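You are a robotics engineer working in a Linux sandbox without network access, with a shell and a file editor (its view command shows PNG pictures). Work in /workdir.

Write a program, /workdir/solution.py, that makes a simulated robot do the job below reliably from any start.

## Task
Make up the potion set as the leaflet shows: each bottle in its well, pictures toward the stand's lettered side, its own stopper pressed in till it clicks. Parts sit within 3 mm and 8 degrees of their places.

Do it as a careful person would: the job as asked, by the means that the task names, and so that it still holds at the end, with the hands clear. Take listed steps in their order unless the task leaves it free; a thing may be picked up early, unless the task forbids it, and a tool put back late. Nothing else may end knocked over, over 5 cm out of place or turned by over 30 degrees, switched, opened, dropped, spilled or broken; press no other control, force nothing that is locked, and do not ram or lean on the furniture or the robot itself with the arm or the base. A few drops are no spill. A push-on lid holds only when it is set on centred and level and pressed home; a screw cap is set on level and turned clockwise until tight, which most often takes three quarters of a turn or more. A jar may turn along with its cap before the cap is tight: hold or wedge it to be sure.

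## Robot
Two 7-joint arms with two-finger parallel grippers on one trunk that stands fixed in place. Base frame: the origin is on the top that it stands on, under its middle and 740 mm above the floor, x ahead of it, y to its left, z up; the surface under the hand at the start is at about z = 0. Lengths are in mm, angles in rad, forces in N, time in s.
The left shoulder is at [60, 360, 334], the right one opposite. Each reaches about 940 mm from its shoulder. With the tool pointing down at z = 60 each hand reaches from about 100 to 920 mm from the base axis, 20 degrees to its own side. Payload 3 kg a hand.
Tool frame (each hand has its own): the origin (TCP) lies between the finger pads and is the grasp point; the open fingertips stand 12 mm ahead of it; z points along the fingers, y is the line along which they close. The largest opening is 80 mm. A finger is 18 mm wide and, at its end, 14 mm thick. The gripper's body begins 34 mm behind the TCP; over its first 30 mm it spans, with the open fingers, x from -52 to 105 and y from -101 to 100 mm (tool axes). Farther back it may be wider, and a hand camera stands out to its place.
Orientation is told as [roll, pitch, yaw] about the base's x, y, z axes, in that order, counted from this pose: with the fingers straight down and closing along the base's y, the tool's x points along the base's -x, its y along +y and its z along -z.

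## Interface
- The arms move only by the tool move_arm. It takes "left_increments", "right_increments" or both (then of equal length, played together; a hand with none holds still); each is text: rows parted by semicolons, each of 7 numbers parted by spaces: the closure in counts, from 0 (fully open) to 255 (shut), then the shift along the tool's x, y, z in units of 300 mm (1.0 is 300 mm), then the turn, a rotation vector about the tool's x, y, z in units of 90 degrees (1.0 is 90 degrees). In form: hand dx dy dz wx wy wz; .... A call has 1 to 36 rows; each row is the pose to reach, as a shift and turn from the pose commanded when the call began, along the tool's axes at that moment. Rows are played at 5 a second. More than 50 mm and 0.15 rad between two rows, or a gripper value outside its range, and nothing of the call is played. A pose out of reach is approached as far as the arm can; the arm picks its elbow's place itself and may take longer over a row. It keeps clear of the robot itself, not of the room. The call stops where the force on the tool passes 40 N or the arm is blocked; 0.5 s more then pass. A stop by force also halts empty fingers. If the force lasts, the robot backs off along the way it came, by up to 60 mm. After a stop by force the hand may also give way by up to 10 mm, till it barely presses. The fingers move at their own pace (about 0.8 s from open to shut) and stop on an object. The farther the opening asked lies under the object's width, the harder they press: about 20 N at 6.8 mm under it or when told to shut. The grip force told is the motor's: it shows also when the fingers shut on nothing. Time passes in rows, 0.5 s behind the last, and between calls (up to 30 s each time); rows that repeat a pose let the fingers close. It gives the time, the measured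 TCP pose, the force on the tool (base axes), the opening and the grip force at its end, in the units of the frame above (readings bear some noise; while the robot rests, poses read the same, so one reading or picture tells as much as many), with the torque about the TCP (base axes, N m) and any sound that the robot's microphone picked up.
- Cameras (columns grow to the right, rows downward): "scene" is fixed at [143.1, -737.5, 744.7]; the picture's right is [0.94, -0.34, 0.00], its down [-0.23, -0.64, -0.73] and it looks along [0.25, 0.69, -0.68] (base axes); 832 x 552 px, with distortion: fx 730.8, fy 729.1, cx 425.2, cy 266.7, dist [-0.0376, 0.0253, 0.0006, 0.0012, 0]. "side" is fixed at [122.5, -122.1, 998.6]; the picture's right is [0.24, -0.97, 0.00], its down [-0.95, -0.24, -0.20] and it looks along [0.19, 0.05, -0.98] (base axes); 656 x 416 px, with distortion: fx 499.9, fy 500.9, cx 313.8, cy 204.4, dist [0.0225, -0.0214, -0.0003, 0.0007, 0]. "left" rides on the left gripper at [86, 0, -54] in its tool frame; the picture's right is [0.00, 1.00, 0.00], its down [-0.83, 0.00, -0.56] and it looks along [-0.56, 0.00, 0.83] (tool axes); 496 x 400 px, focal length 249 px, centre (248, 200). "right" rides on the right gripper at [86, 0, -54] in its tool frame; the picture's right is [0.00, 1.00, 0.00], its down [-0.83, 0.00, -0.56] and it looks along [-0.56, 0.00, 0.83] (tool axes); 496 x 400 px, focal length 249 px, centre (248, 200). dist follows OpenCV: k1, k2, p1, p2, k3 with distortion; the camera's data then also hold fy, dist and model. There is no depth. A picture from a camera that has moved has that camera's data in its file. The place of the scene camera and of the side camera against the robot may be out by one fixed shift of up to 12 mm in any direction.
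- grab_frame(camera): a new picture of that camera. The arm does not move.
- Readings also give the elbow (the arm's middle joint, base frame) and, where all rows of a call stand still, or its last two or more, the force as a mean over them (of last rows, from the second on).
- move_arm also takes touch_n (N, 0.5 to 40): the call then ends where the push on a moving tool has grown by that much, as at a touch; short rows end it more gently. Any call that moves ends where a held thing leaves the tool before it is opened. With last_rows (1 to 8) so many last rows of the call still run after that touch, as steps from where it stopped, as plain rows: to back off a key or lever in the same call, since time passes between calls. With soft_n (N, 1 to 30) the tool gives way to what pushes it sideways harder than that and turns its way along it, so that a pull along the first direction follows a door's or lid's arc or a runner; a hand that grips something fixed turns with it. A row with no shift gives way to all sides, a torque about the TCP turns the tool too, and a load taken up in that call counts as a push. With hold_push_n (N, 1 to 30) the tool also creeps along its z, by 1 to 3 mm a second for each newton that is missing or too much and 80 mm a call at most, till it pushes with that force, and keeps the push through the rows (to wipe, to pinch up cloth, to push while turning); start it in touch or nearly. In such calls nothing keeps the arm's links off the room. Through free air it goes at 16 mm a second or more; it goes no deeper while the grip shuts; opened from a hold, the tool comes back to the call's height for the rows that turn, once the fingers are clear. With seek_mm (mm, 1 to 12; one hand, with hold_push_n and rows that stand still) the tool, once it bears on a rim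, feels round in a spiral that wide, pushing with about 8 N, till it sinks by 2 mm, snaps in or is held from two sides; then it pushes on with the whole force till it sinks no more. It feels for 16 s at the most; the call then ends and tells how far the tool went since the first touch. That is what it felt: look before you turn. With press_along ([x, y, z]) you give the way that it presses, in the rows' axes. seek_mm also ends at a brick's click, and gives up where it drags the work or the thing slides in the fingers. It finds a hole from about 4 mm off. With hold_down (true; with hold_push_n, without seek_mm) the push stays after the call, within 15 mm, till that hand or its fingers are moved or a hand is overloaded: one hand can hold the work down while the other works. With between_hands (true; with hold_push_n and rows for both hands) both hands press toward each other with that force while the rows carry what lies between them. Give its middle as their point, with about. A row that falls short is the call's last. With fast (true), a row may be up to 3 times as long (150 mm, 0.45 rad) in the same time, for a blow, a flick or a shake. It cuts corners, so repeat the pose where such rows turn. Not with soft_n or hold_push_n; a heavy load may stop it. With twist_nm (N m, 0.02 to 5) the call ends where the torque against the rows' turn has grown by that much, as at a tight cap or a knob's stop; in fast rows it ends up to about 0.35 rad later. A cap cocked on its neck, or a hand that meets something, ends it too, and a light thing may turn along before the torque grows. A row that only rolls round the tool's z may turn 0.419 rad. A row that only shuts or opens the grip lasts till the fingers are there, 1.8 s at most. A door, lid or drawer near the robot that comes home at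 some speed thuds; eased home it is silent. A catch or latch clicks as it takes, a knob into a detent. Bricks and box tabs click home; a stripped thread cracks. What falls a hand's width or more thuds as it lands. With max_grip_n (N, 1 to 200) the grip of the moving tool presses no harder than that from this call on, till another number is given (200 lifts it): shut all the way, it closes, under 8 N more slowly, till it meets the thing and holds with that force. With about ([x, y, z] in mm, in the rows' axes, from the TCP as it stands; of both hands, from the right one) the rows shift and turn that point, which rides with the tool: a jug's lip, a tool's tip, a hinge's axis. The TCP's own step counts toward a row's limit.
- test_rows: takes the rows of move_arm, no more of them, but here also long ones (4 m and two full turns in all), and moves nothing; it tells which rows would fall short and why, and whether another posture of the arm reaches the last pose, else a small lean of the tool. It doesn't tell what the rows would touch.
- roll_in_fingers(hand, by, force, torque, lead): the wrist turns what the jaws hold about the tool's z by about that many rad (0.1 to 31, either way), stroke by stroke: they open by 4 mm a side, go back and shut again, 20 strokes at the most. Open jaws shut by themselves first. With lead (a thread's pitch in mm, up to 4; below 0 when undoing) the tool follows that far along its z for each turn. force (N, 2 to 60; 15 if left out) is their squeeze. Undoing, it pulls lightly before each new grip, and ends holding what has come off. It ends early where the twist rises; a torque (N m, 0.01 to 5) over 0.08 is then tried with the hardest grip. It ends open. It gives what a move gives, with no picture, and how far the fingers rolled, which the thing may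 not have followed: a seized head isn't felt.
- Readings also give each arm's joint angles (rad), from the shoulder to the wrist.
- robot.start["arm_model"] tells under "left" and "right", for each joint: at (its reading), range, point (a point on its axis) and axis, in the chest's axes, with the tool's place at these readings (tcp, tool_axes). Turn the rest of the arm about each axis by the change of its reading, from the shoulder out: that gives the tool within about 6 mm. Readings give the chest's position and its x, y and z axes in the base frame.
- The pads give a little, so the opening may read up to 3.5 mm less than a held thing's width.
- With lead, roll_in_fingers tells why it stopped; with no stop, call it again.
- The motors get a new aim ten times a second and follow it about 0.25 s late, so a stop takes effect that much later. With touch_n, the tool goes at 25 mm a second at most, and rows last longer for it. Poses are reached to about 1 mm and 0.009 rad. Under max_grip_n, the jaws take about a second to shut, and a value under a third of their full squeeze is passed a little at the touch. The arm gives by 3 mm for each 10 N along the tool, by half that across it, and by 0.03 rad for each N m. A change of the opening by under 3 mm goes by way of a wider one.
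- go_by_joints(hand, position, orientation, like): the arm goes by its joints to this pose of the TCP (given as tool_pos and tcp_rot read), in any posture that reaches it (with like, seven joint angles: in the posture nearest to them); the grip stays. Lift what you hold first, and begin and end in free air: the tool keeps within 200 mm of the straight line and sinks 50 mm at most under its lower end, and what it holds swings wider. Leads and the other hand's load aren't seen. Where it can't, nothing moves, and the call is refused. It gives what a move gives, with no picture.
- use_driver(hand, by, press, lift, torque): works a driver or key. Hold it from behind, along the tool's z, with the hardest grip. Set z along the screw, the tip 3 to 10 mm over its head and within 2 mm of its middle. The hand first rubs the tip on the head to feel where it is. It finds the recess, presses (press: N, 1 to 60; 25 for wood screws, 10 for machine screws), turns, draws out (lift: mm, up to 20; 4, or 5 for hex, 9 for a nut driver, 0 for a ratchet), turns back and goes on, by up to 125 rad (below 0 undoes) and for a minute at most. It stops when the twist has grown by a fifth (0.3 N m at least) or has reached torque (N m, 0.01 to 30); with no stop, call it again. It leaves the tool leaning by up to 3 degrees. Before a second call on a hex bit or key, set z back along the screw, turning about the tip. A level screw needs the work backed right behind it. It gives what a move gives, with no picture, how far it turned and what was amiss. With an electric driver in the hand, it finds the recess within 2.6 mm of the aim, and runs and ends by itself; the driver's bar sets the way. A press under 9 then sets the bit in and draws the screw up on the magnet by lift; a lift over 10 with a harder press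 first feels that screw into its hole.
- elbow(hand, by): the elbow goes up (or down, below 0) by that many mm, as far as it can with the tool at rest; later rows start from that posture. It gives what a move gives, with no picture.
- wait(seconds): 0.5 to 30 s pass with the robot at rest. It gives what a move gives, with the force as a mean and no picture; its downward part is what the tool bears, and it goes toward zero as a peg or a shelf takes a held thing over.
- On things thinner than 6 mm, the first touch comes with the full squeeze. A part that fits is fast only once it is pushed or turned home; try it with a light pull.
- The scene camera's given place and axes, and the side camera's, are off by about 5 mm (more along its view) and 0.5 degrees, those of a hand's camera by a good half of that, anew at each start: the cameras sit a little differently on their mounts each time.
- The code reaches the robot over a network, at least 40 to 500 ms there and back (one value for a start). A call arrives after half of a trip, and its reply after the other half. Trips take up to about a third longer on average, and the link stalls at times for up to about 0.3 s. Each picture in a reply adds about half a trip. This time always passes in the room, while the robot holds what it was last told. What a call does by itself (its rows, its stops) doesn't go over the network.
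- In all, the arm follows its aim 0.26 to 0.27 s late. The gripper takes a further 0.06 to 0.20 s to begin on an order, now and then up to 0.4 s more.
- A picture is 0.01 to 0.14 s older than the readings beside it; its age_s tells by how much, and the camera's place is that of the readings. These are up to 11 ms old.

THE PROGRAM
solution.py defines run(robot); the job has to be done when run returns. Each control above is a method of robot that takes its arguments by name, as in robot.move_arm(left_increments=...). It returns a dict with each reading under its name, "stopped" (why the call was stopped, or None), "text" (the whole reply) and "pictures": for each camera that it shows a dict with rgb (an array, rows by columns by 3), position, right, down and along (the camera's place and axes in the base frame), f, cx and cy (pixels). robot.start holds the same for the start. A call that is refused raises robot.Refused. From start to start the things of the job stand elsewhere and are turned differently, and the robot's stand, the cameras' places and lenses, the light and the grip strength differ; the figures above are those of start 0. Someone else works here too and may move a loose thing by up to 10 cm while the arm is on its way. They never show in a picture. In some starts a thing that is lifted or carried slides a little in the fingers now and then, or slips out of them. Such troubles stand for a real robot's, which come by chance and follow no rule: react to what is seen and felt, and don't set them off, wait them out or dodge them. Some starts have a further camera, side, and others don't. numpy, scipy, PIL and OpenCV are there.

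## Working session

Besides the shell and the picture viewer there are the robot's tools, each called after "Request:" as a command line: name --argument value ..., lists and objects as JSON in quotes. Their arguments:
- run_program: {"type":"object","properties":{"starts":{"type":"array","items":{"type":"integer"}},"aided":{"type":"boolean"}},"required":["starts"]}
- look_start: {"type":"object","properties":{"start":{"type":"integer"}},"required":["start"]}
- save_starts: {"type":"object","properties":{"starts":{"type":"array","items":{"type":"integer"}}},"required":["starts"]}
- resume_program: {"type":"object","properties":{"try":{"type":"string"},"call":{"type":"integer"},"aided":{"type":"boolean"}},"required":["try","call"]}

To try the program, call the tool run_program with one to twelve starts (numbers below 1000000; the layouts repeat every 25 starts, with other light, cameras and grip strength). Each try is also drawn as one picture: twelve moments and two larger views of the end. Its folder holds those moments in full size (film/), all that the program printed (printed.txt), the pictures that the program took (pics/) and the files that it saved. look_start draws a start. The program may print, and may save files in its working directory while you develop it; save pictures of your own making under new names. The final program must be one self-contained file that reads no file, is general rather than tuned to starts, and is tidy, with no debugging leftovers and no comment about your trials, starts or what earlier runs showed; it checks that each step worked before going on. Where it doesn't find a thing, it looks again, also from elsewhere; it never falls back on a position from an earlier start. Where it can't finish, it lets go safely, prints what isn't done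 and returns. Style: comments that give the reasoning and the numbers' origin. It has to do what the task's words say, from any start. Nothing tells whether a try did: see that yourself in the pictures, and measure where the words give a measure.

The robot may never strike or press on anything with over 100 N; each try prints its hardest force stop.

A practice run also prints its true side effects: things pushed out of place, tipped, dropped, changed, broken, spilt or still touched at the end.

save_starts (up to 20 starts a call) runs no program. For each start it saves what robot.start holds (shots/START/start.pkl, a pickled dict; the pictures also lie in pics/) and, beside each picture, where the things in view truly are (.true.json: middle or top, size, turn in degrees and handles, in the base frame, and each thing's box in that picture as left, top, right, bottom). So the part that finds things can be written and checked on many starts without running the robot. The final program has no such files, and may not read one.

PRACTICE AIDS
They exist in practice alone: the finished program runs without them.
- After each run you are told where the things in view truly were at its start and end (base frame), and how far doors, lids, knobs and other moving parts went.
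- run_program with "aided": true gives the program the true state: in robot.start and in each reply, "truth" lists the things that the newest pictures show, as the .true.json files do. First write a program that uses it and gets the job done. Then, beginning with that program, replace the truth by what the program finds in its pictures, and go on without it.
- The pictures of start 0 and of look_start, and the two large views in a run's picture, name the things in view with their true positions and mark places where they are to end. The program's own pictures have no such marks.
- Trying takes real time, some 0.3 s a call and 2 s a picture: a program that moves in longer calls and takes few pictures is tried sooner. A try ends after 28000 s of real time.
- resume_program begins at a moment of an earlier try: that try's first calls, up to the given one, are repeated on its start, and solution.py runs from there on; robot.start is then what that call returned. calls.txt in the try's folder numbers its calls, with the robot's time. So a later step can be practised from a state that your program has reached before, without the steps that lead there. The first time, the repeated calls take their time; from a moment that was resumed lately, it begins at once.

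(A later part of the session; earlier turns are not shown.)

```bash
cd /workdir && wc -l src/*.py && cat src/a_shapes.py
```

```text
   186 src/a_shapes.py
   263 src/b_view.py
   326 src/c_parts.py
    91 src/d_room.py
   258 src/e_arm.py
   167 src/f_plan.py
   162 src/g_table.py
   130 src/g_zchoose.py
   495 src/h_job.py
  2078 total
"""Make up the potion set: four bottles into their wells, then a stopper into each.

Everything is measured with the two hand cameras, whose poses the robot gives to
0.1 mm.  Lengths are in mm, angles in rad, forces in N; a pose is a 4 x 4 matrix.
"""
import re
from contextlib import suppress
from copy import copy
from dataclasses import dataclass, field, replace
from functools import lru_cache
from itertools import combinations, product
from operator import itemgetter

import cv2
import numpy as np
from scipy import ndimage
from scipy.optimize import least_squares
from scipy.spatial import cKDTree
from scipy.spatial.transform import Rotation

TURN = 2 * np.pi
UP = np.array([0.0, 0.0, 1.0])
rad = np.radians
score_of = itemgetter(0)  # for pairs of a score and what it is for


# ------------------------------------------------------------------ geometry

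def frame(axes=np.eye(3), origin=(0, 0, 0)):
    pose = np.eye(4)
    pose[:3, :3], pose[:3, 3] = axes, origin
    return pose


def shift(x, y, z):
    return frame(origin=(x, y, z))


def spin(axis, angle):
    return frame(Rotation.from_euler(axis, angle).as_matrix())


def nudge(six):
    """The pose of a shift (first three numbers) and a rotation vector (last three)."""
    return frame(Rotation.from_rotvec(six[3:]).as_matrix(), six[:3])


def turn_between(a, b):
    """Rotation vector from pose a to pose b, in a's axes."""
    return Rotation.from_matrix(a[:3, :3].T @ b[:3, :3]).as_rotvec()


def inverse(pose):
    return frame(pose[:3, :3].T, -pose[:3, :3].T @ pose[:3, 3])


def apply(pose, points):
    return np.asarray(points, float) @ pose[:3, :3].T + pose[:3, 3]


def apply_each(poses, points):
    return points @ poses[:, :3, :3].transpose(0, 2, 1) + poses[:, None, :3, 3]


def length(vectors):
    return np.linalg.norm(vectors, axis=-1)


def unit(vectors):
    return vectors / np.maximum(length(vectors), 1e-9)[..., None]


def wrap(angle):
    return (angle + np.pi) % TURN - np.pi


def heading(vector):
    return np.arctan2(vector[1], vector[0])


def tilt_of(pose):
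    return np.arccos(np.clip(pose[2, 2], -1, 1))


def lattice(*ranges):
    """All points of a grid, given as one array of values for each coordinate."""
    return np.stack(np.meshgrid(*ranges, indexing='ij'), -1).reshape(-1, len(ranges))


# -------------------------------------------------------------------- shapes
# The sizes of the set's parts, as measured in close pictures and between the jaws.
# A part's frame has its origin under the middle of its foot; a bottle's picture
# and the stand's letters both face -y, so a seated bottle has the stand's axes.

def polygon(corners, rx=1.0, ry=None, first=0.0):
    angles = first + np.arange(corners) * TURN / corners
    return np.c_[rx * np.cos(angles), (ry or rx) * np.sin(angles)]


CIRCLE = polygon(24)


@dataclass(eq=False)
class Piece:
    """A convex piece: a cross-section, scaled at a few heights."""
    colour: str
    section: np.ndarray
    profile: list

    def __post_init__(self):
        self.corners = np.vstack([self.ring(z) for z, _ in self.profile])

    def ring(self, z):
        scale = np.interp(z, *zip(*self.profile))
        return np.c_[self.section * scale, np.full(len(self.section), z)]


@dataclass(eq=False)
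class Kind:
    name: str
    colour: str
    pieces: list
    mark: float        # height of the middle of the coloured body or head
    flats: tuple = ()  # directions in which a bottle has faces for the pads
    rests: tuple = ()  # tilts at which it can lie on the table

    def __post_init__(self):
        self.corners = np.vstack([piece.corners for piece in self.pieces])
        self.height = self.corners[:, 2].max()
        self.is_bottle = self.height > 60
        self.turns = bool(self.flats) or self.colour == 'cyan'  # whether its outline shows a turn about its axis
        self.skin = np.vstack([piece.ring(z)[::max(1, len(piece.section) // 12)] for piece in self.pieces
                               for z in np.r_[piece.profile[0][0]:piece.profile[-1][0]:7, piece.profile[-1][0]]])


def bottle(name, colour, section, flats):
    return Kind(name + ' bottle', colour,
                [Piece(colour, section, [(0, 0.88), (1.9, 1), (47.5, 1), (51, 0.94), (54.5, 0.8)]),
                 Piece(colour, CIRCLE, [(54, 8.9), (67, 8.9)]),
                 Piece(colour, CIRCLE, [(67, 10.25), (70.1, 10.25)])],
                25, tuple(rad(flats)), (rad(90),))


def stopper(name, colour, head, mark, rests):
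    return Kind(name + ' stopper', colour,
                [Piece('cork', CIRCLE, [(0, 4.5), (2, 6.3), (9, 6.3)]),
                 Piece('cork', CIRCLE, [(9.4, 10.2), (17.3, 10.2), (18.3, 9.2)])] + head,
                mark, rests=tuple(rad(rests)))


# In the order of the leaflet's steps, which is also that of the wells.
BOTTLES = [bottle('six-sided', 'orange', polygon(6, 18.5), range(30, 360, 60)),
           bottle('round', 'green', polygon(32, 16), ()),
           bottle('oval', 'red', polygon(32, 19, 12.5), (90, 270)),
           bottle('square', 'purple', polygon(4, 15 * 2 ** 0.5, first=TURN / 8), range(0, 360, 90))]
STOPPERS = [
    stopper('crystal', 'cyan', [Piece('cyan', polygon(6), [(18.3, 7.5), (36, 10.3), (49.3, 0.3)])], 31, (94,)),
    stopper('toadstool', 'red',
            [Piece('white', CIRCLE, [(18.3, 5.5), (27.9, 4.5)]),
             Piece('red', CIRCLE, [(27.9, 12.9), (30.8, 13), (36, 9.2), (38.3, 5.5), (39.5, 1)])], 30, (82, 135)),
    stopper('eyeball', 'white',
            [Piece('white', CIRCLE, [(28.4 - 11.5 * np.cos(a), 11.5 * np.sin(a)) for a in np.linspace(0.5, 2.5, 10)]),
             Piece('green', CIRCLE, [(37.7, 6), (39.4, 3.3), (40, 1)])], 28.4, (88,)),
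    stopper('pumpkin', 'orange',
            [Piece('orange', CIRCLE, [(18.3, 9), (19, 11.2), (22, 12.1), (26, 12.4), (30, 12.3), (33.5, 10.5), (35, 4)]),
             Piece('stem', polygon(8), [(35, 1.8), (42, 1.8)])], 26, (80, 134))]
KINDS = BOTTLES + STOPPERS
PARTNER = dict(zip(STOPPERS, BOTTLES))  # the bottle that the leaflet shows under each stopper

STAND_TOP, WELL_DEPTH, PLUG_LENGTH = 20.0, 16.0, 9.0
STAND_OUTLINE = np.array([(-114, -22), (-70, -33), (114, -24), (114, 24), (-70, 33), (-114, 22)], float)
WELLS = [shift(x, 0, 4) for x in (-84, -28, 28, 84)]  # a seated bottle in the stand's frame
SEAT = shift(0, 0, 61)                                # a seated stopper in its bottle's frame


def sunk(kind):
    """What shows of a seated part: a bottle stands 16 mm deep in its well, and a stopper's plug is hidden."""
    body = kind.pieces[0]
    shown = [replace(body, profile=[(STAND_TOP - 4.5, 1)] + body.profile[2:])] if kind.is_bottle else []
    return replace(kind, pieces=shown + kind.pieces[1:])


SUNK = {kind: sunk(kind) for kind in KINDS}

# The post between the arms has a flat bracket, here in slices, which reaches out over the table.
BRACKET = [lattice([x, x + 24], [-26, 26], [88, 106]) for x in range(-120, 72, 24)]
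```

```bash
cd /workdir && cat src/b_view.py
```

```text
# ------------------------------------------------------------------ pictures

# The hand camera in the tool frame, as its pictures' data give it.
HAND_CAMERA = frame(np.array([[0, -0.8268, -0.5625], [1, 0, 0], [0, -0.5625, 0.8268]]), (86.3, 0, -53.8))

# Hue (degrees), its spread and the least saturation of each material, once the
# table is balanced to grey.  Gloss and shade change the saturation, hardly the hue.
HUES = {'orange': (22, 8, 0.52), 'red': (0, 12, 0.38), 'green': (108, 28, 0.3), 'purple': (268, 28, 0.2),
        'cyan': (175, 22, 0.29), 'cork': (31, 8, 0.46), 'stem': (70, 45, 0.4), 'gold': (38, 12, 0.25),
        'wood': (35, 9, 0.26), 'blue': (195, 18, 0.12)}


def ramp(value, zero, one):
    return np.clip((value - zero) / (one - zero), 0, 1)


def hue_step(a, b):
    return (b - a + 180) % 360 - 180


@dataclass
class Camera:
    """What is learnt about one hand camera: how it sits on its mount, and its colour cast."""
    mount: np.ndarray = field(default_factory=lambda: np.zeros(6))
    grey: np.ndarray = field(default_factory=lambda: np.full(3, 170.0))
    calibrated: bool = False


class View:
    """One picture of a hand camera."""

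    def __init__(self, camera, picture, opening):
        self.camera = camera
        self.raw = np.asarray(picture['rgb'])
        self.focal = picture['f']
        self.centre = np.array([picture['cx'], picture['cy']]) - 0.5  # as an array index
        axes = Rotation.from_matrix(np.array([picture['right'], picture['down'], picture['along']]).T)
        self.given = frame(axes.as_matrix(), picture['position'])
        self.tool = self.given @ inverse(HAND_CAMERA)
        self.layers = {}
        self.clear = np.ones(self.raw.shape[:2], np.uint8)
        self.clear[:2] = self.clear[-14:] = self.clear[:, :2] = self.clear[:, -2:] = 0
        for side in (-1, 1):
            finger = [(x * half, side * (opening / 2 + y), z) for x in (-1, 1)
                      for half, thick, z in ((9, 14, 12), (9, 15, -6), (11, 27, -22), (11, 27, -45))
                      for y in (0, thick)]
            self.paint(self.clear, apply(self.tool, finger), 0, 3 if camera.calibrated else 9)
        for corners in BRACKET:
            self.paint(self.clear, corners, 0, 3)

    @property
    def pose(self):
        return self.given @ nudge(self.camera.mount)

    def depth(self, points):
        pose = self.pose
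        return (points - pose[:3, 3]) @ pose[:3, 2]

    def project(self, points):
        local = apply(inverse(self.pose), points)
        return local[..., :2] / np.maximum(local[..., 2:], 1) * self.focal + self.centre

    def rays(self, pixels):
        local = np.c_[(pixels - self.centre) / self.focal, np.ones(len(pixels))]
        return unit(local) @ self.pose[:3, :3].T

    def paint(self, image, points, value, grow=0):
        """Fill the convex outline of these points, grown by so many pixels."""
        if self.depth(points).min() > 5:
            hull = cv2.convexHull(np.round(self.project(points).clip(-2000, 2000) * 8).astype(np.int32))
            cv2.fillConvexPoly(image, hull, value, shift=3)
            if grow:
                cv2.polylines(image, [hull], True, value, 2 * grow, shift=3)

    def free(self, hiders=()):
        """The pixels that neither the fingers nor these convex bodies hide."""
        mask = self.clear.copy()
        for corners in hiders:
            self.paint(mask, corners, 0, 2)
        return mask

    def layer(self, name):
        """The balanced picture ('rgb', 'light'), or how well each pixel fits a material (0 to 1)."""
        if name not in self.layers:
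            self.layers[name] = self.work_out(name).astype(np.float32)
        return self.layers[name]

    def work_out(self, name):
        if name == 'rgb':
            return cv2.GaussianBlur(self.raw / self.camera.grey, (0, 0), 0.6)
        rgb = self.layer('rgb')
        if name == 'light':
            return rgb.mean(2)
        if name == 'hue':
            return cv2.cvtColor(rgb, cv2.COLOR_RGB2HSV)[..., 0]
        if name == 'saturation':
            return np.ptp(rgb, axis=2) / (rgb.max(2) + 0.03)
        saturation = self.layer('saturation')
        if name in ('white', 'pale'):  # white that burns out in the picture has no colour cast to take off
            saturation = np.minimum(saturation, np.where(self.raw.max(2) > 225, np.ptp(self.raw, axis=2) / 255, 1))
        if name == 'white':  # no colour, and lighter than what lies round it
            light = self.layer('light')
            around = cv2.medianBlur(np.uint8(np.clip(light * 150, 0, 255)), 41) / 150
            return ramp(saturation, 0.2, 0.12) * ramp(light / (around + 0.02), 1.0, 1.15)
        if name == 'pale':
            return ramp(saturation, 0.2, 0.12) * ramp(self.layer('light'), 0.25, 0.4)
        if name == 'line':  # thin, golden and lighter than both its sides
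            light = self.layer('light')
            ridge = cv2.morphologyEx(light, cv2.MORPH_TOPHAT, np.ones((7, 7), np.uint8)) / (light + 0.15)
            return cv2.dilate(ramp(ridge, 0.05, 0.3) * self.layer('gold'), np.ones((3, 3), np.uint8))
        hue, spread, least = HUES[name.split()[-1]]
        least *= 0.6 if name.startswith('tint') else 1
        off = np.abs(hue_step(hue, self.layer('hue')))
        return ramp(off, 1.35 * spread, 0.85 * spread) * ramp(saturation, 0.8 * least, 1.2 * least)


def sample(image, pixels):
    """The image's values at these places (any shape), and 0 outside it."""
    flat = pixels.reshape(-1, 2).clip(-9, 9999).astype(np.float32)
    rows = np.resize(flat, (len(flat) // 1000 + 1, 1000, 2)) if len(flat) else np.zeros((1, 1, 2), np.float32)
    values = cv2.remap(image.astype(np.float32, copy=False), rows, None, cv2.INTER_LINEAR)
    return values.reshape((-1,) + image.shape[2:])[:len(flat)].reshape(pixels.shape[:-1] + image.shape[2:])


def vote(views, name, points, masks=None):
    """For each point, the mean fit to a material over the views that show its place, and their number."""
    total, seen = np.zeros(len(points)), np.zeros(len(points))
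    for view, mask in zip(views, masks or [view.clear for view in views]):
        pixels = view.project(points)
        shown = sample(mask, pixels) > 0.5
        total += shown * sample(view.layer(name), pixels)
        seen += shown
    return total / np.maximum(seen, 1), seen


def balance(camera, views):
    """Take the bare table between the two arms, where it is lit, as this camera's grey."""
    table = lattice(np.arange(50, 155, 3), np.arange(-230, 230, 3), [0])
    colours = np.vstack([sample(view.raw, view.project(table))[sample(view.clear, view.project(table)) > 0.5]
                         for view in views])
    camera.grey = np.median(colours[colours.sum(1) >= np.median(colours.sum(1))], 0)
    for view in views:
        view.layers.clear()


def peak(scores):
    """Where each row has its greatest value, between the samples, and that value."""
    index = 1 + scores[:, 1:-1].argmax(1)
    before, top, after = (scores[np.arange(len(scores)), index + k] for k in (-1, 0, 1))
    return index + np.clip(0.5 * (after - before) / np.maximum(2 * top - before - after, 1e-6), -0.5, 0.5), top


# ----------------------------------------------------------------- the stand

def well_rims():
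    """Points on the middle of the gold line round each well, and a step of 1 mm across the line."""
    points, across = [], []
    for well, kind in zip(WELLS, BOTTLES):
        section = kind.pieces[0].section
        for a, b in zip(section, np.roll(section, -1, 0)):
            out = unit(np.array([b[1] - a[1], a[0] - b[0]]))
            for share in np.linspace(0.12, 0.88, int(length(b - a) / 3)) if length(b - a) > 9 else [0.5]:
                # The line is 2.1 mm wide and begins 0.8 mm outside the bottle.
                points.append([*(a + share * (b - a) + 1.9 * out + well[:2, 3]), STAND_TOP])
                across.append([*out, 0])
    return np.array(points), np.array(across)


RIM_POINTS, RIM_ACROSS = well_rims()
STAND_CORNERS = np.vstack([np.c_[STAND_OUTLINE, np.full(6, z)] for z in (0, STAND_TOP)])


def find_rims(view, mask, stand, reach):
    """Look for the gold lines within reach (mm) of where they should be.

    Gives the number of points that could be seen, and for those found their
    index, their place in the picture and the picture's direction across the line.
    """
    points, across = apply(stand, RIM_POINTS), RIM_ACROSS @ stand[:3, :3].T
    pixels = view.project(points)
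    along = unit(view.project(points + 0.1 * np.cross(across, UP)) - pixels)
    normal = np.c_[along[:, 1], -along[:, 0]]
    scale = np.abs(((view.project(points + across) - pixels) * normal).sum(1))
    index = np.flatnonzero((sample(mask, pixels) > 0.9) & (scale > 0.45) & (view.depth(points) > 30))
    pixels, normal, scale = pixels[index, None], normal[index, None], scale[index, None, None]
    steps = np.linspace(-1, 1, 41)[:, None] * np.maximum(reach * scale, 1.5)
    places = pixels + steps * normal
    light = view.layer('light')

    def lightness(offset):
        return sample(light, places + offset * normal)

    # Gold has black on both sides; the light is level where both its edges have been passed equally far.
    middle, half = lightness(0), 1.07 * scale
    sides = np.maximum(lightness(-half - 1.7), lightness(half + 1.7))
    ridge = (lightness(-half / 2) + middle + lightness(half / 2)) / 3 - sides
    at, height = peak(ridge / (middle + 0.15) * ramp(sample(view.layer('gold'), places), -0.3, 0.5))
    found = pixels[:, 0] + (at[:, None] / 20 - 1) * steps[:, -1] * normal[:, 0]
    for _ in range(2):
        inner, outer = (sample(light, found + k * np.maximum(half[:, 0], 1) * normal[:, 0]) for k in (-1, 1))
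        top = sample(light, found)
        low = [sample(light, found + k * (half[:, 0] + 2) * normal[:, 0]) for k in (-1, 1)]
        share = [(edge - foot) / np.maximum(top - foot, 0.02) for edge, foot in zip((inner, outer), low)]
        found += np.clip(share[1] - share[0], -0.5, 0.5)[:, None] * normal[:, 0]
    good = height > 0.12
    return len(index), index[good], found[good], normal[good, 0]


def fit_stand(views, stand, reaches=(5, 3, 1.5), hiders=(), calibrate=None):
    """Fit the stand's place to its gold lines; gives its pose and how many points agree and could be seen.

    With calibrate, that camera's seat on its mount is fitted too: seen from
    several sides, the lines only stay put if the seat is right.
    """
    masks = [view.free(hiders) for view in views]
    agree = visible = 0
    for reach in reaches:
        sightings = [find_rims(view, mask, stand, reach) for view, mask in zip(views, masks)]
        visible = sum(s[0] for s in sightings)
        if sum(len(s[1]) for s in sightings) < 5:
            return stand, 0, visible

        def moved(x, start=stand):
            return start @ shift(x[0], x[1], 0) @ spin('z', x[2])

        def misses(x, sightings=sightings):
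            if calibrate:
                calibrate.mount = x[3:].copy()
            gaps = [((view.project(apply(moved(x), RIM_POINTS[index])) - found) * normal).sum(1)
                    for view, (_, index, found, normal) in zip(views, sightings)]
            return np.concatenate(gaps + [x / sizes[:len(x)]])

        # A change by these sizes counts like one pixel, so what the lines leave open stays as it was.
        sizes = np.array([2, 2, 0.01, 10, 10, 10, 0.02, 0.02, 0.02])
        x = np.r_[0, 0, 0, calibrate.mount] if calibrate else np.zeros(3)
        x = least_squares(misses, x, loss='soft_l1', f_scale=0.3, x_scale=sizes[:len(x)], max_nfev=25).x
        gaps = misses(x)[:-len(x)]
        agree = np.sum(np.abs(gaps) < (0.7 if all(view.camera.calibrated for view in views) else 1.8))
        stand = moved(x)
    return stand, agree, visible


def find_stand(views):
    """Search the whole table for the pattern of the four gold lines.  Gives a pose or None."""
    step = 2.5
    xs, ys = np.arange(40, 620, step), np.arange(-560, 360, step)
    plan = vote(views, 'line', lattice(xs, ys, [STAND_TOP]))[0].reshape(len(xs), len(ys)).astype(np.float32)
    guesses = []
    for yaw in np.arange(0, TURN, rad(3)):
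        pattern = np.zeros((101, 101), np.float32)
        for offset, weight in ((0, 1), (-7, -0.5), (7, -0.5)):
            cells = np.round(apply(spin('z', yaw), RIM_POINTS + offset * RIM_ACROSS) / step).astype(int) + 50
            np.add.at(pattern, (cells[:, 0], cells[:, 1]), weight)
        score = cv2.filter2D(plan, -1, cv2.GaussianBlur(pattern, (0, 0), 0.7))
        i, j = np.unravel_index(score.argmax(), score.shape)
        guesses.append((score[i, j], xs[i], ys[j], yaw))
    # The pattern is nearly the same end for end, so both ways round are tried.
    fits = [fit_stand(views, shift(x, y, 0) @ spin('z', yaw + flip), (7, 4, 3))
            for _, x, y, yaw in sorted(guesses)[-3:] for flip in (0, np.pi)]
    stand, agree, visible = max(fits, key=lambda fit: fit[1])
    return stand if agree > max(60, 0.35 * visible) else None
```

```bash
cd /workdir && cat src/c_parts.py
```

```text
# ----------------------------------------------------------------- the parts

def layered(view, kind, pose):
    """The part's pieces from front to back, each with the corners of its outline."""
    eye = apply(inverse(pose), view.pose[:3, 3])[2]
    for piece in sorted(kind.pieces, key=lambda p: max(p.profile[0][0] - eye, eye - p.profile[-1][0])):
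        pixels = view.project(apply(pose, piece.corners))
        hull = cv2.convexHull(pixels.astype(np.float32), returnPoints=False)[:, 0]
        yield piece, piece.corners[hull], pixels[hull]


def outline(view, kind, pose):
    """Points of the part on the edges that this view shows, their outward direction and their colour."""
    shapes = []
    for piece, corners, pixels in layered(view, kind, pose):
        sides = np.roll(pixels, -1, 0) - pixels
        shapes.append((piece, corners, pixels, length(sides), unit(np.c_[sides[:, 1], -sides[:, 0]])))
    points, normals, colours = [], [], []
    for i, (piece, corners, pixels, sides, outward) in enumerate(shapes):
        ends = np.r_[0, np.cumsum(sides)]
        marks = np.arange(1, ends[-1], max(2, ends[-1] / 150))
        side = np.searchsorted(ends, marks) - 1
        share = ((marks - ends[side]) / sides[side])[:, None]
        on_edge = corners[side] * (1 - share) + np.roll(corners, -1, 0)[side] * share
        places = view.project(apply(pose, on_edge))
        keep = np.ones(len(marks), bool)
        for j, (other, _, others, _, out) in enumerate(shapes):
            if j < i or (j > i and other.colour == piece.colour):
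                keep &= ((places[:, None] - others) * out).sum(2).max(1) > 1.5
        points.append(on_edge[keep])
        normals.append(outward[side[keep]])
        colours += [piece.colour] * keep.sum()
    return np.vstack(points), np.vstack(normals), np.array(colours)


def find_edges(view, mask, kind, pose, reach):
    """Look for the part's edges within reach (mm) of its outline.

    An edge is a step in the picture where the piece's own colour ends.  Gives
    points of the part, the edges' places and directions, and a weight from 0 to 1.
    """
    points, normals, colours = outline(view, kind, pose)
    pixels = view.project(apply(pose, points))
    span = max(2.0, reach * view.focal / max(view.depth(apply(pose, points)).mean(), 30))
    shown = np.all([sample(mask, pixels + k * normals) > 0.9 for k in (-2, 0, 2)], 0)
    points, normals, colours, pixels = points[shown], normals[shown], colours[shown], pixels[shown]
    steps = np.arange(-np.ceil(span) - 3, np.ceil(span) + 3.1, 0.5)
    places = pixels[:, None] + steps[:, None] * normals[:, None]
    rgb = sample(view.layer('rgb'), places)
    own = np.zeros(places.shape[:2])
    for colour in set(colours):
        own[colours == colour] = sample(view.layer(colour), places[colours == colour])
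    inside = np.max([own[:, k:k - 12] for k in (0, 2, 4)], 0)
    outside = (own[:, 10:-2] + own[:, 12:]) / 2
    step = length(rgb[:, 8:-4] - rgb[:, 4:-8]) / (length(rgb[:, 6:-6]) + 0.3) ** 0.5
    prior = np.exp(-0.3 * (steps[6:-6] / span) ** 2) * sample(mask, places[:, 6:-6])
    # White has no hue to tell it from the table, so there the step itself counts for more.
    agreement = np.clip(inside - 0.7 * outside, 0, 1) + np.where(colours == 'white', 0.5, 0.1)[:, None]
    at, _ = peak(step * agreement * prior)
    rows, near = np.arange(len(at)), np.round(at).astype(int)
    weight = ramp(step[rows, near], 0.02, 0.12) * np.clip(agreement[rows, near], 0, 1)
    # The colour only chooses the step.  Its place is where the light, which is
    # about the square of a pixel's value, changes fastest: blur leaves that in place.
    change = length(rgb[:, 8:-4] ** 2 - rgb[:, 4:-8] ** 2)
    at, _ = peak(change * (np.abs(np.arange(step.shape[1]) - near[:, None]) <= 3))
    return points, pixels + (steps[6] + at / 2)[:, None] * normals, normals, weight


def fit_part(views, kind, prior, slack, about=None, reaches=(5, 2.5, 1, 1), hiders=(), held=False):
    """Fit a part's pose to its edges; gives the pose and the share of its outline that agrees.

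    slack tells how far the pose may stray from the prior along and round the
    axes of `about` (the part's own, if none).  A held part is given in the tool frame.
    """
    about = prior if about is None else about
    slack = np.array(slack, float)
    masks = [view.free(in_front(view, hiders, (view.tool @ prior if held else prior)[:3, 3])) for view in views]
    x, support = np.zeros(6), 0.0

    def posed(x, view=None):
        pose = about @ nudge(x * slack) @ inverse(about) @ prior
        return view.tool @ pose if held and view else pose

    for reach in reaches:
        edges = [(view, *find_edges(view, mask, kind, posed(x, view), reach)) for view, mask in zip(views, masks)
                 if view.depth(apply(posed(x, view), kind.corners)).min() > 12]
        weight = np.concatenate([np.zeros(0)] + [edge[4] for edge in edges])
        if weight.sum() < 6:
            return posed(x), 0.0

        def misses(x, edges=edges):
            return np.concatenate([((view.project(apply(posed(x, view), points)) - found) * normals).sum(1)
                                   for view, points, found, normals, _ in edges])

        gaps = misses(x)
        slopes = np.array([(misses(x + 0.01 * e) - gaps) / 0.01 for e in np.eye(6)]).T
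        change = np.zeros(6)
        for tolerance in np.geomspace(max(reach, 1), max(reach / 4, 0.5), 6):
            # Neighbouring edge points err alike, so each counts as if it were good to 1.5 pixels only.
            w = weight / (1 + ((gaps + slopes @ change) / tolerance) ** 2) ** 1.5 / 1.5 ** 2
            change = -np.linalg.solve(slopes.T * w @ slopes + np.eye(6), slopes.T * w @ gaps + x)
        x = x + change
        support = np.mean(np.minimum(2 * weight, 1) * (np.abs(gaps + slopes @ change) < 1))
    return posed(x), support


def in_front(view, bodies, point):
    """Those convex bodies that lie nearer to the camera than the point."""
    eye = view.pose[:3, 3]
    return [body for body in bodies if length(body.mean(0)[:2] - eye[:2]) < length(point[:2] - eye[:2]) + 5]


def bodies_of(kind, pose):
    return [apply(pose, piece.corners) for piece in kind.pieces]


def likeness(views, masks, kind, pose):
    """How well the part, put there, explains the colours: they should fill its outline and end at it."""
    tally = {piece.colour: np.zeros(2) for piece in kind.pieces}
    spill = weight = 0.0
    for view, mask in zip(views, masks):
        corners = apply(pose, kind.corners)
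        if view.depth(corners).min() < 30:
            continue
        pixels = view.project(corners)
        low = np.maximum(pixels.min(0).astype(int) - 6, 0)
        high = np.minimum(pixels.max(0).astype(int) + 8, mask.shape[::-1])
        if np.any(high - low < 8):
            continue
        window = np.s_[low[1]:high[1], low[0]:high[0]]
        drawn = np.zeros(mask[window].shape, np.uint8)
        pieces = list(layered(view, kind, pose))[::-1]
        for number, (_, _, hull) in enumerate(pieces, 1):
            cv2.fillConvexPoly(drawn, np.round((hull - low) * 8).astype(np.int32), number, shift=3)
        shown = mask[window] > 0
        inside = (drawn > 0) & shown
        border = (cv2.dilate(drawn, np.ones((11, 11), np.uint8)) > 0) & (drawn == 0) & shown
        if inside.sum() > 20 and border.any():
            share = inside.sum() / np.count_nonzero(drawn)
            for number, (piece, _, _) in enumerate(pieces, 1):
                fits = view.layer(piece.colour)[window][(drawn == number) & shown]
                tally[piece.colour] += share / inside.sum() * np.array([fits.sum(), fits.size])
            spill += share * view.layer(kind.colour)[window][border].mean()
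            weight += share
    if weight == 0:
        return 0.0
    # Each colour has to be there: a small piece such as the iris counts for more than its area.
    filled, area = np.array([row for row in tally.values() if row[1] > 0]).T
    filled = np.exp(np.average(np.log(filled / area + 0.05), weights=area ** 0.5)) - 0.05
    return (filled * weight - 1.3 * spill) / (weight + 0.2)


def resting(kind, tilt, yaw, roll, place):
    """The pose of the part at rest on the table, with its coloured middle over this place."""
    pose = spin('z', yaw) @ spin('y', tilt) @ spin('z', roll)
    middle = apply(pose, [0, 0, kind.mark])
    return shift(place[0] - middle[0], place[1] - middle[1], -apply(pose, kind.corners)[:, 2].min()) @ pose


def refit(views, kind, pose, hiders=(), reaches=(5, 2.5, 1, 1)):
    """Fit a part that rests somewhere.

    It can slide and turn.  A fallen one may also be propped up or rolled over, but one picture can't tell that.
    """
    if tilt_of(pose) < 1e-3:
        slack = (8, 8, 1e-3, 1e-6, 1e-6, 0.3 if kind.turns else 1e-6)
        return fit_part(views, kind, pose, slack, None, reaches, hiders)
    middle = apply(pose, [0, 0, kind.mark])
    if len(views) > 1:
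        ahead, slack = pose[:3, 2], (6, 6, 1, 0.1 if kind.flats else 1e-6, 0.04, 0.2)
    else:
        # From less than 30 degrees above, an error of 1 mm in the part's height would pass for 2 mm or more of distance.
        ahead = unit(middle - views[0].pose[:3, 3])
        slack = (6, 6, 1e-3, 1e-6, 1e-6, 0.2) if ahead[2] < -0.5 else (1e-3, 6, 1, 1e-6, 1e-6, 0.2)
    return fit_part(views, kind, pose, slack, shift(*middle) @ spin('z', heading(ahead)), reaches, hiders)


def climb(views, masks, kind, pose, freedoms):
    """Shift and turn a rough guess, in ever smaller steps, for as long as its likeness grows.

    freedoms are among along, across, up, roll, pitch and yaw (0 to 5).
    """
    best = likeness(views, masks, kind, pose)
    for step in kind.height * np.array([0.2, 0.1, 0.05]):
        for _ in range(3):
            before = best
            for freedom in freedoms:
                about = frame(origin=apply(pose, [0, 0, kind.mark])) @ spin('z', heading(pose[:, 2]))
                six = np.eye(6)[freedom] * (step if freedom < 3 else 2 * step / kind.height)
                tries = [about @ nudge(sign * six) @ inverse(about) @ pose for sign in (-1, 1)]
                best, pose = max([(best, pose)] + [(likeness(views, masks, kind, p), p) for p in tries], key=score_of)
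            if best == before:
                break
    return pose


def search_part(views, kind, known=(), near=None, within=None, last=None):
    """Look for one part, standing or lying.  Gives its pose and likeness, or None and 0.

    known are the convex bodies of parts already found, whose pixels are spoken for; within
    tells for an array of places whether the part can be there; last is where it was seen before.
    """
    masks = [view.free(known) for view in views]
    xs, ys = np.arange(-60, 640, 4.0), np.arange(-580, 440, 4.0)
    if near is not None:
        xs, ys = xs[np.abs(xs - near[0]) < 130], ys[np.abs(ys - near[1]) < 130]
    places = lattice(xs, ys)
    guesses = {False: [], True: []}
    for fallen in guesses:
        # The white eyeball is told by its iris or, on its side, by its cork.
        colour, heights = kind.colour, [12] if fallen else [10, 30, 50, 65] if kind.is_bottle else [kind.mark]
        if colour == 'white':
            colour, heights = ('cork', [10]) if fallen else ('green', [38])
        votes = [vote(views, colour, np.c_[places, np.full(len(places), z)], masks) for z in heights]
        plan = np.mean([share * seen / (seen + 0.3) for share, seen in votes], 0)
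        plan = (plan if within is None else plan * within(places)).reshape(len(xs), len(ys))
        plan = ndimage.gaussian_filter(plan, 1.0) - ndimage.gaussian_filter(plan, 7.0)
        tops = np.flatnonzero((plan == ndimage.maximum_filter(plan, 7)) & (plan > 0.08))
        for place in places[tops[np.argsort(-plan.flat[tops])[:5]]]:
            if not fallen:
                poses = [resting(kind, 0, yaw, 0, place) for yaw in (rad([0, 45, 90, 135]) if kind.flats else [0])]
            else:
                ahead = 15 if kind.colour == 'white' else 0
                poses = [resting(kind, tilt, yaw, -kind.flats[0] if kind.flats else 0,
                                 place + ahead * np.array([np.cos(yaw), np.sin(yaw)]))
                         for tilt in kind.rests for yaw in np.arange(12) * TURN / 12]
            scored = sorted(((likeness(views, masks, kind, pose), pose) for pose in poses), key=score_of, reverse=True)
            guesses[fallen] += scored[:3 if fallen else 2]
    standing, lying = ([pose for _, pose in sorted(some, key=score_of, reverse=True)[:4]] for some in guesses.values())
    # The middle of a lying part's colour is ill defined, so those guesses are too rough for its edges.
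    poses = standing + [climb(views, masks, kind, pose, (0, 1, 5)) for pose in lying]
    if last is not None and apply(last, kind.corners)[:, 2].min() < 2:
        poses.append(last)
    return best_of(views, masks, kind, [refit(views, kind, pose, known, (9, 6, 3, 2)) for pose in poses])


def best_of(views, masks, kind, fits):
    """Of some fitted poses, each with its support, the one that the colours bear out best, and its score."""
    scored = [(pose, likeness(views, masks, kind, pose) * (0.6 + 0.4 * support)) for pose, support in fits]
    return max(scored + [(None, 0.0)], key=lambda pair: pair[1])


def search_propped(views, kind, known, near):
    """Look for a part at any height and slant: it may have dropped onto the stand, into a well or against the rack.

    This takes close pictures from several sides.  Gives its pose and likeness, or None and 0.
    """
    masks = [view.free(known) for view in views]
    ranges = [near[0] + np.arange(-110, 111, 5), near[1] + np.arange(-110, 111, 5), np.arange(0, 111, 5)]
    points, guesses = lattice(*ranges), []
    slants = [np.eye(4)] + [spin('z', yaw) @ spin('y', tilt) @ spin('z', -kind.flats[0] if kind.flats else 0)
                            for tilt in rad([30, 60, 90, 120, 150]) for yaw in np.arange(12) * TURN / 12]
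    for colour, height in [(kind.colour, kind.mark)] + [('cork', 13)] * (not kind.is_bottle):
        share, seen = vote(views, colour, points, masks)
        space = (share * seen / (seen + 1)).reshape([len(values) for values in ranges])
        space = ndimage.gaussian_filter(space, 1.3) - ndimage.gaussian_filter(space, 5.0)
        tops = np.flatnonzero((space == ndimage.maximum_filter(space, 5)) & (space > 0.08))
        for point in points[tops[np.argsort(-space.flat[tops])[:3]]]:
            poses = [shift(*point) @ slant @ shift(0, 0, -height) for slant in slants]
            scored = sorted(((likeness(views, masks, kind, pose), pose) for pose in poses), key=score_of, reverse=True)
            guesses += scored[:3]
    fits = []
    for _, start in sorted(guesses, key=score_of, reverse=True)[:4]:
        start = climb(views, masks, kind, start, (0, 1, 2, 4, 5))
        for roll in rad([0, 45, 90, 135] if kind.flats else [0]):
            pose = start @ spin('z', roll)
            pose, support = fit_part(views, kind, pose, (10, 10, 10, 0.3, 0.3, 0.3 if kind.turns else 1e-6),
                                     pose @ shift(0, 0, kind.mark), (10, 7, 4, 2, 1), known)
            if tilt_of(pose) < 0.1:  # then it stands on something level
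                foot = apply(pose, [0, 0, kind.mark]) - kind.mark * UP
                pose = shift(*foot) @ spin('z', heading(pose[:, 0]))
            # Nothing sinks into the table, and a bottle does not come to rest on its neck.
            if apply(pose, kind.corners)[:, 2].min() > -2 and not (kind.is_bottle and tilt_of(pose) > rad(130)):
                fits.append((pose, support))
    return best_of(views, masks, kind, fits)


def search_well(views, kind, known, well):
    """Look for a bottle in its own well, which hides its foot.  Gives its pose and likeness."""
    fit = fit_part(views, SUNK[kind], well, (1, 1, 1e-3, 1e-6, 1e-6, 0.03 if kind.flats else 1e-6), hiders=known)
    return best_of(views, [view.free(known) for view in views], SUNK[kind], [fit])


def label_evidence(views, kind, pose, hiders=()):
    """For each turn of the bottle about its axis that leaves its shape as it is: is the picture on -y then?

    Gives the turns, the evidence (above 0 for, below 0 against) and how well that side was seen.
    The label is cream, 17 mm wide (20 on the oval) and reaches from 21.5 to 44 mm.
    """
    turns = np.array(kind.flats) + TURN / 4 if kind.flats else np.arange(0, TURN, rad(1))
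    front = kind.pieces[0].section[kind.pieces[0].section[:, 1] < 1e-6]
    front = front[np.argsort(front[:, 0])]
    edge = 10 if kind.colour == 'red' else 8.5
    label = lattice(np.linspace(2, 2 * edge - 2, 7) - edge, np.linspace(24, 41.5, 6))
    around = lattice(np.linspace(-6, 6, 5), [12, 17, 47])
    if not kind.flats:  # the round one can be turned anyhow, so the label's sides are needed too
        label = np.vstack([label] + 2 * [lattice([-edge + 0.6, edge - 0.6], np.linspace(24, 41.5, 6))])
        around = np.vstack([around] + [lattice([-edge - k, edge + k], np.linspace(24, 41.5, 6)) for k in (0.6, 1.5, 3)])
    x, z = np.vstack([label, around]).T
    patch = np.c_[x, np.interp(x, *front.T), z]
    poses = np.array([pose @ spin('z', turn) for turn in turns])
    points = apply_each(poses, patch)
    evidence, seen = np.zeros(len(turns)), np.zeros(len(turns))
    for view in views:
        middle = points[:, :len(label)].mean(1)
        depth = view.depth(middle)
        if depth.min() < 30:
            continue
        pixels = view.project(points)
        shown = sample(view.free(in_front(view, hiders, pose[:3, 3])), pixels) > 0.9
        facing = -(unit(view.pose[:3, 3] - middle) * poses[:, :3, 1]).sum(1)
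        # Gloss thins the bottle's colour out but keeps its hue, which the label has not.
        own = sample(view.layer('tint ' + kind.colour), pixels)
        if kind.colour == 'orange':
            # Cream is only 10 degrees yellower than orange, so there the hue is compared with the bottle's own.
            hue = hue_step(HUES['orange'][0], sample(view.layer('hue'), pixels))
            bare = (shown & (facing > 0.25)[:, None] & (own > 0.5))[:, len(label):]
            own = own * ramp(hue - (np.median(hue[:, len(label):][bare]) if bare.any() else 0), 7, 3)
        on, off = ((own * shown)[:, part].sum(1) / np.maximum(shown[:, part].sum(1), 1)
                   for part in (np.s_[:len(label)], np.s_[len(label):]))
        weight = ramp(facing, 0.25, 0.6) * ramp(shown.mean(1), 0.5, 0.9) * ramp(depth, 600, 200) * ramp(off, 0.2, 0.6)
        evidence += weight * (1 - 2 * np.minimum(on / np.maximum(off, 0.05), 1))
        seen += weight
    return turns, evidence, seen
```

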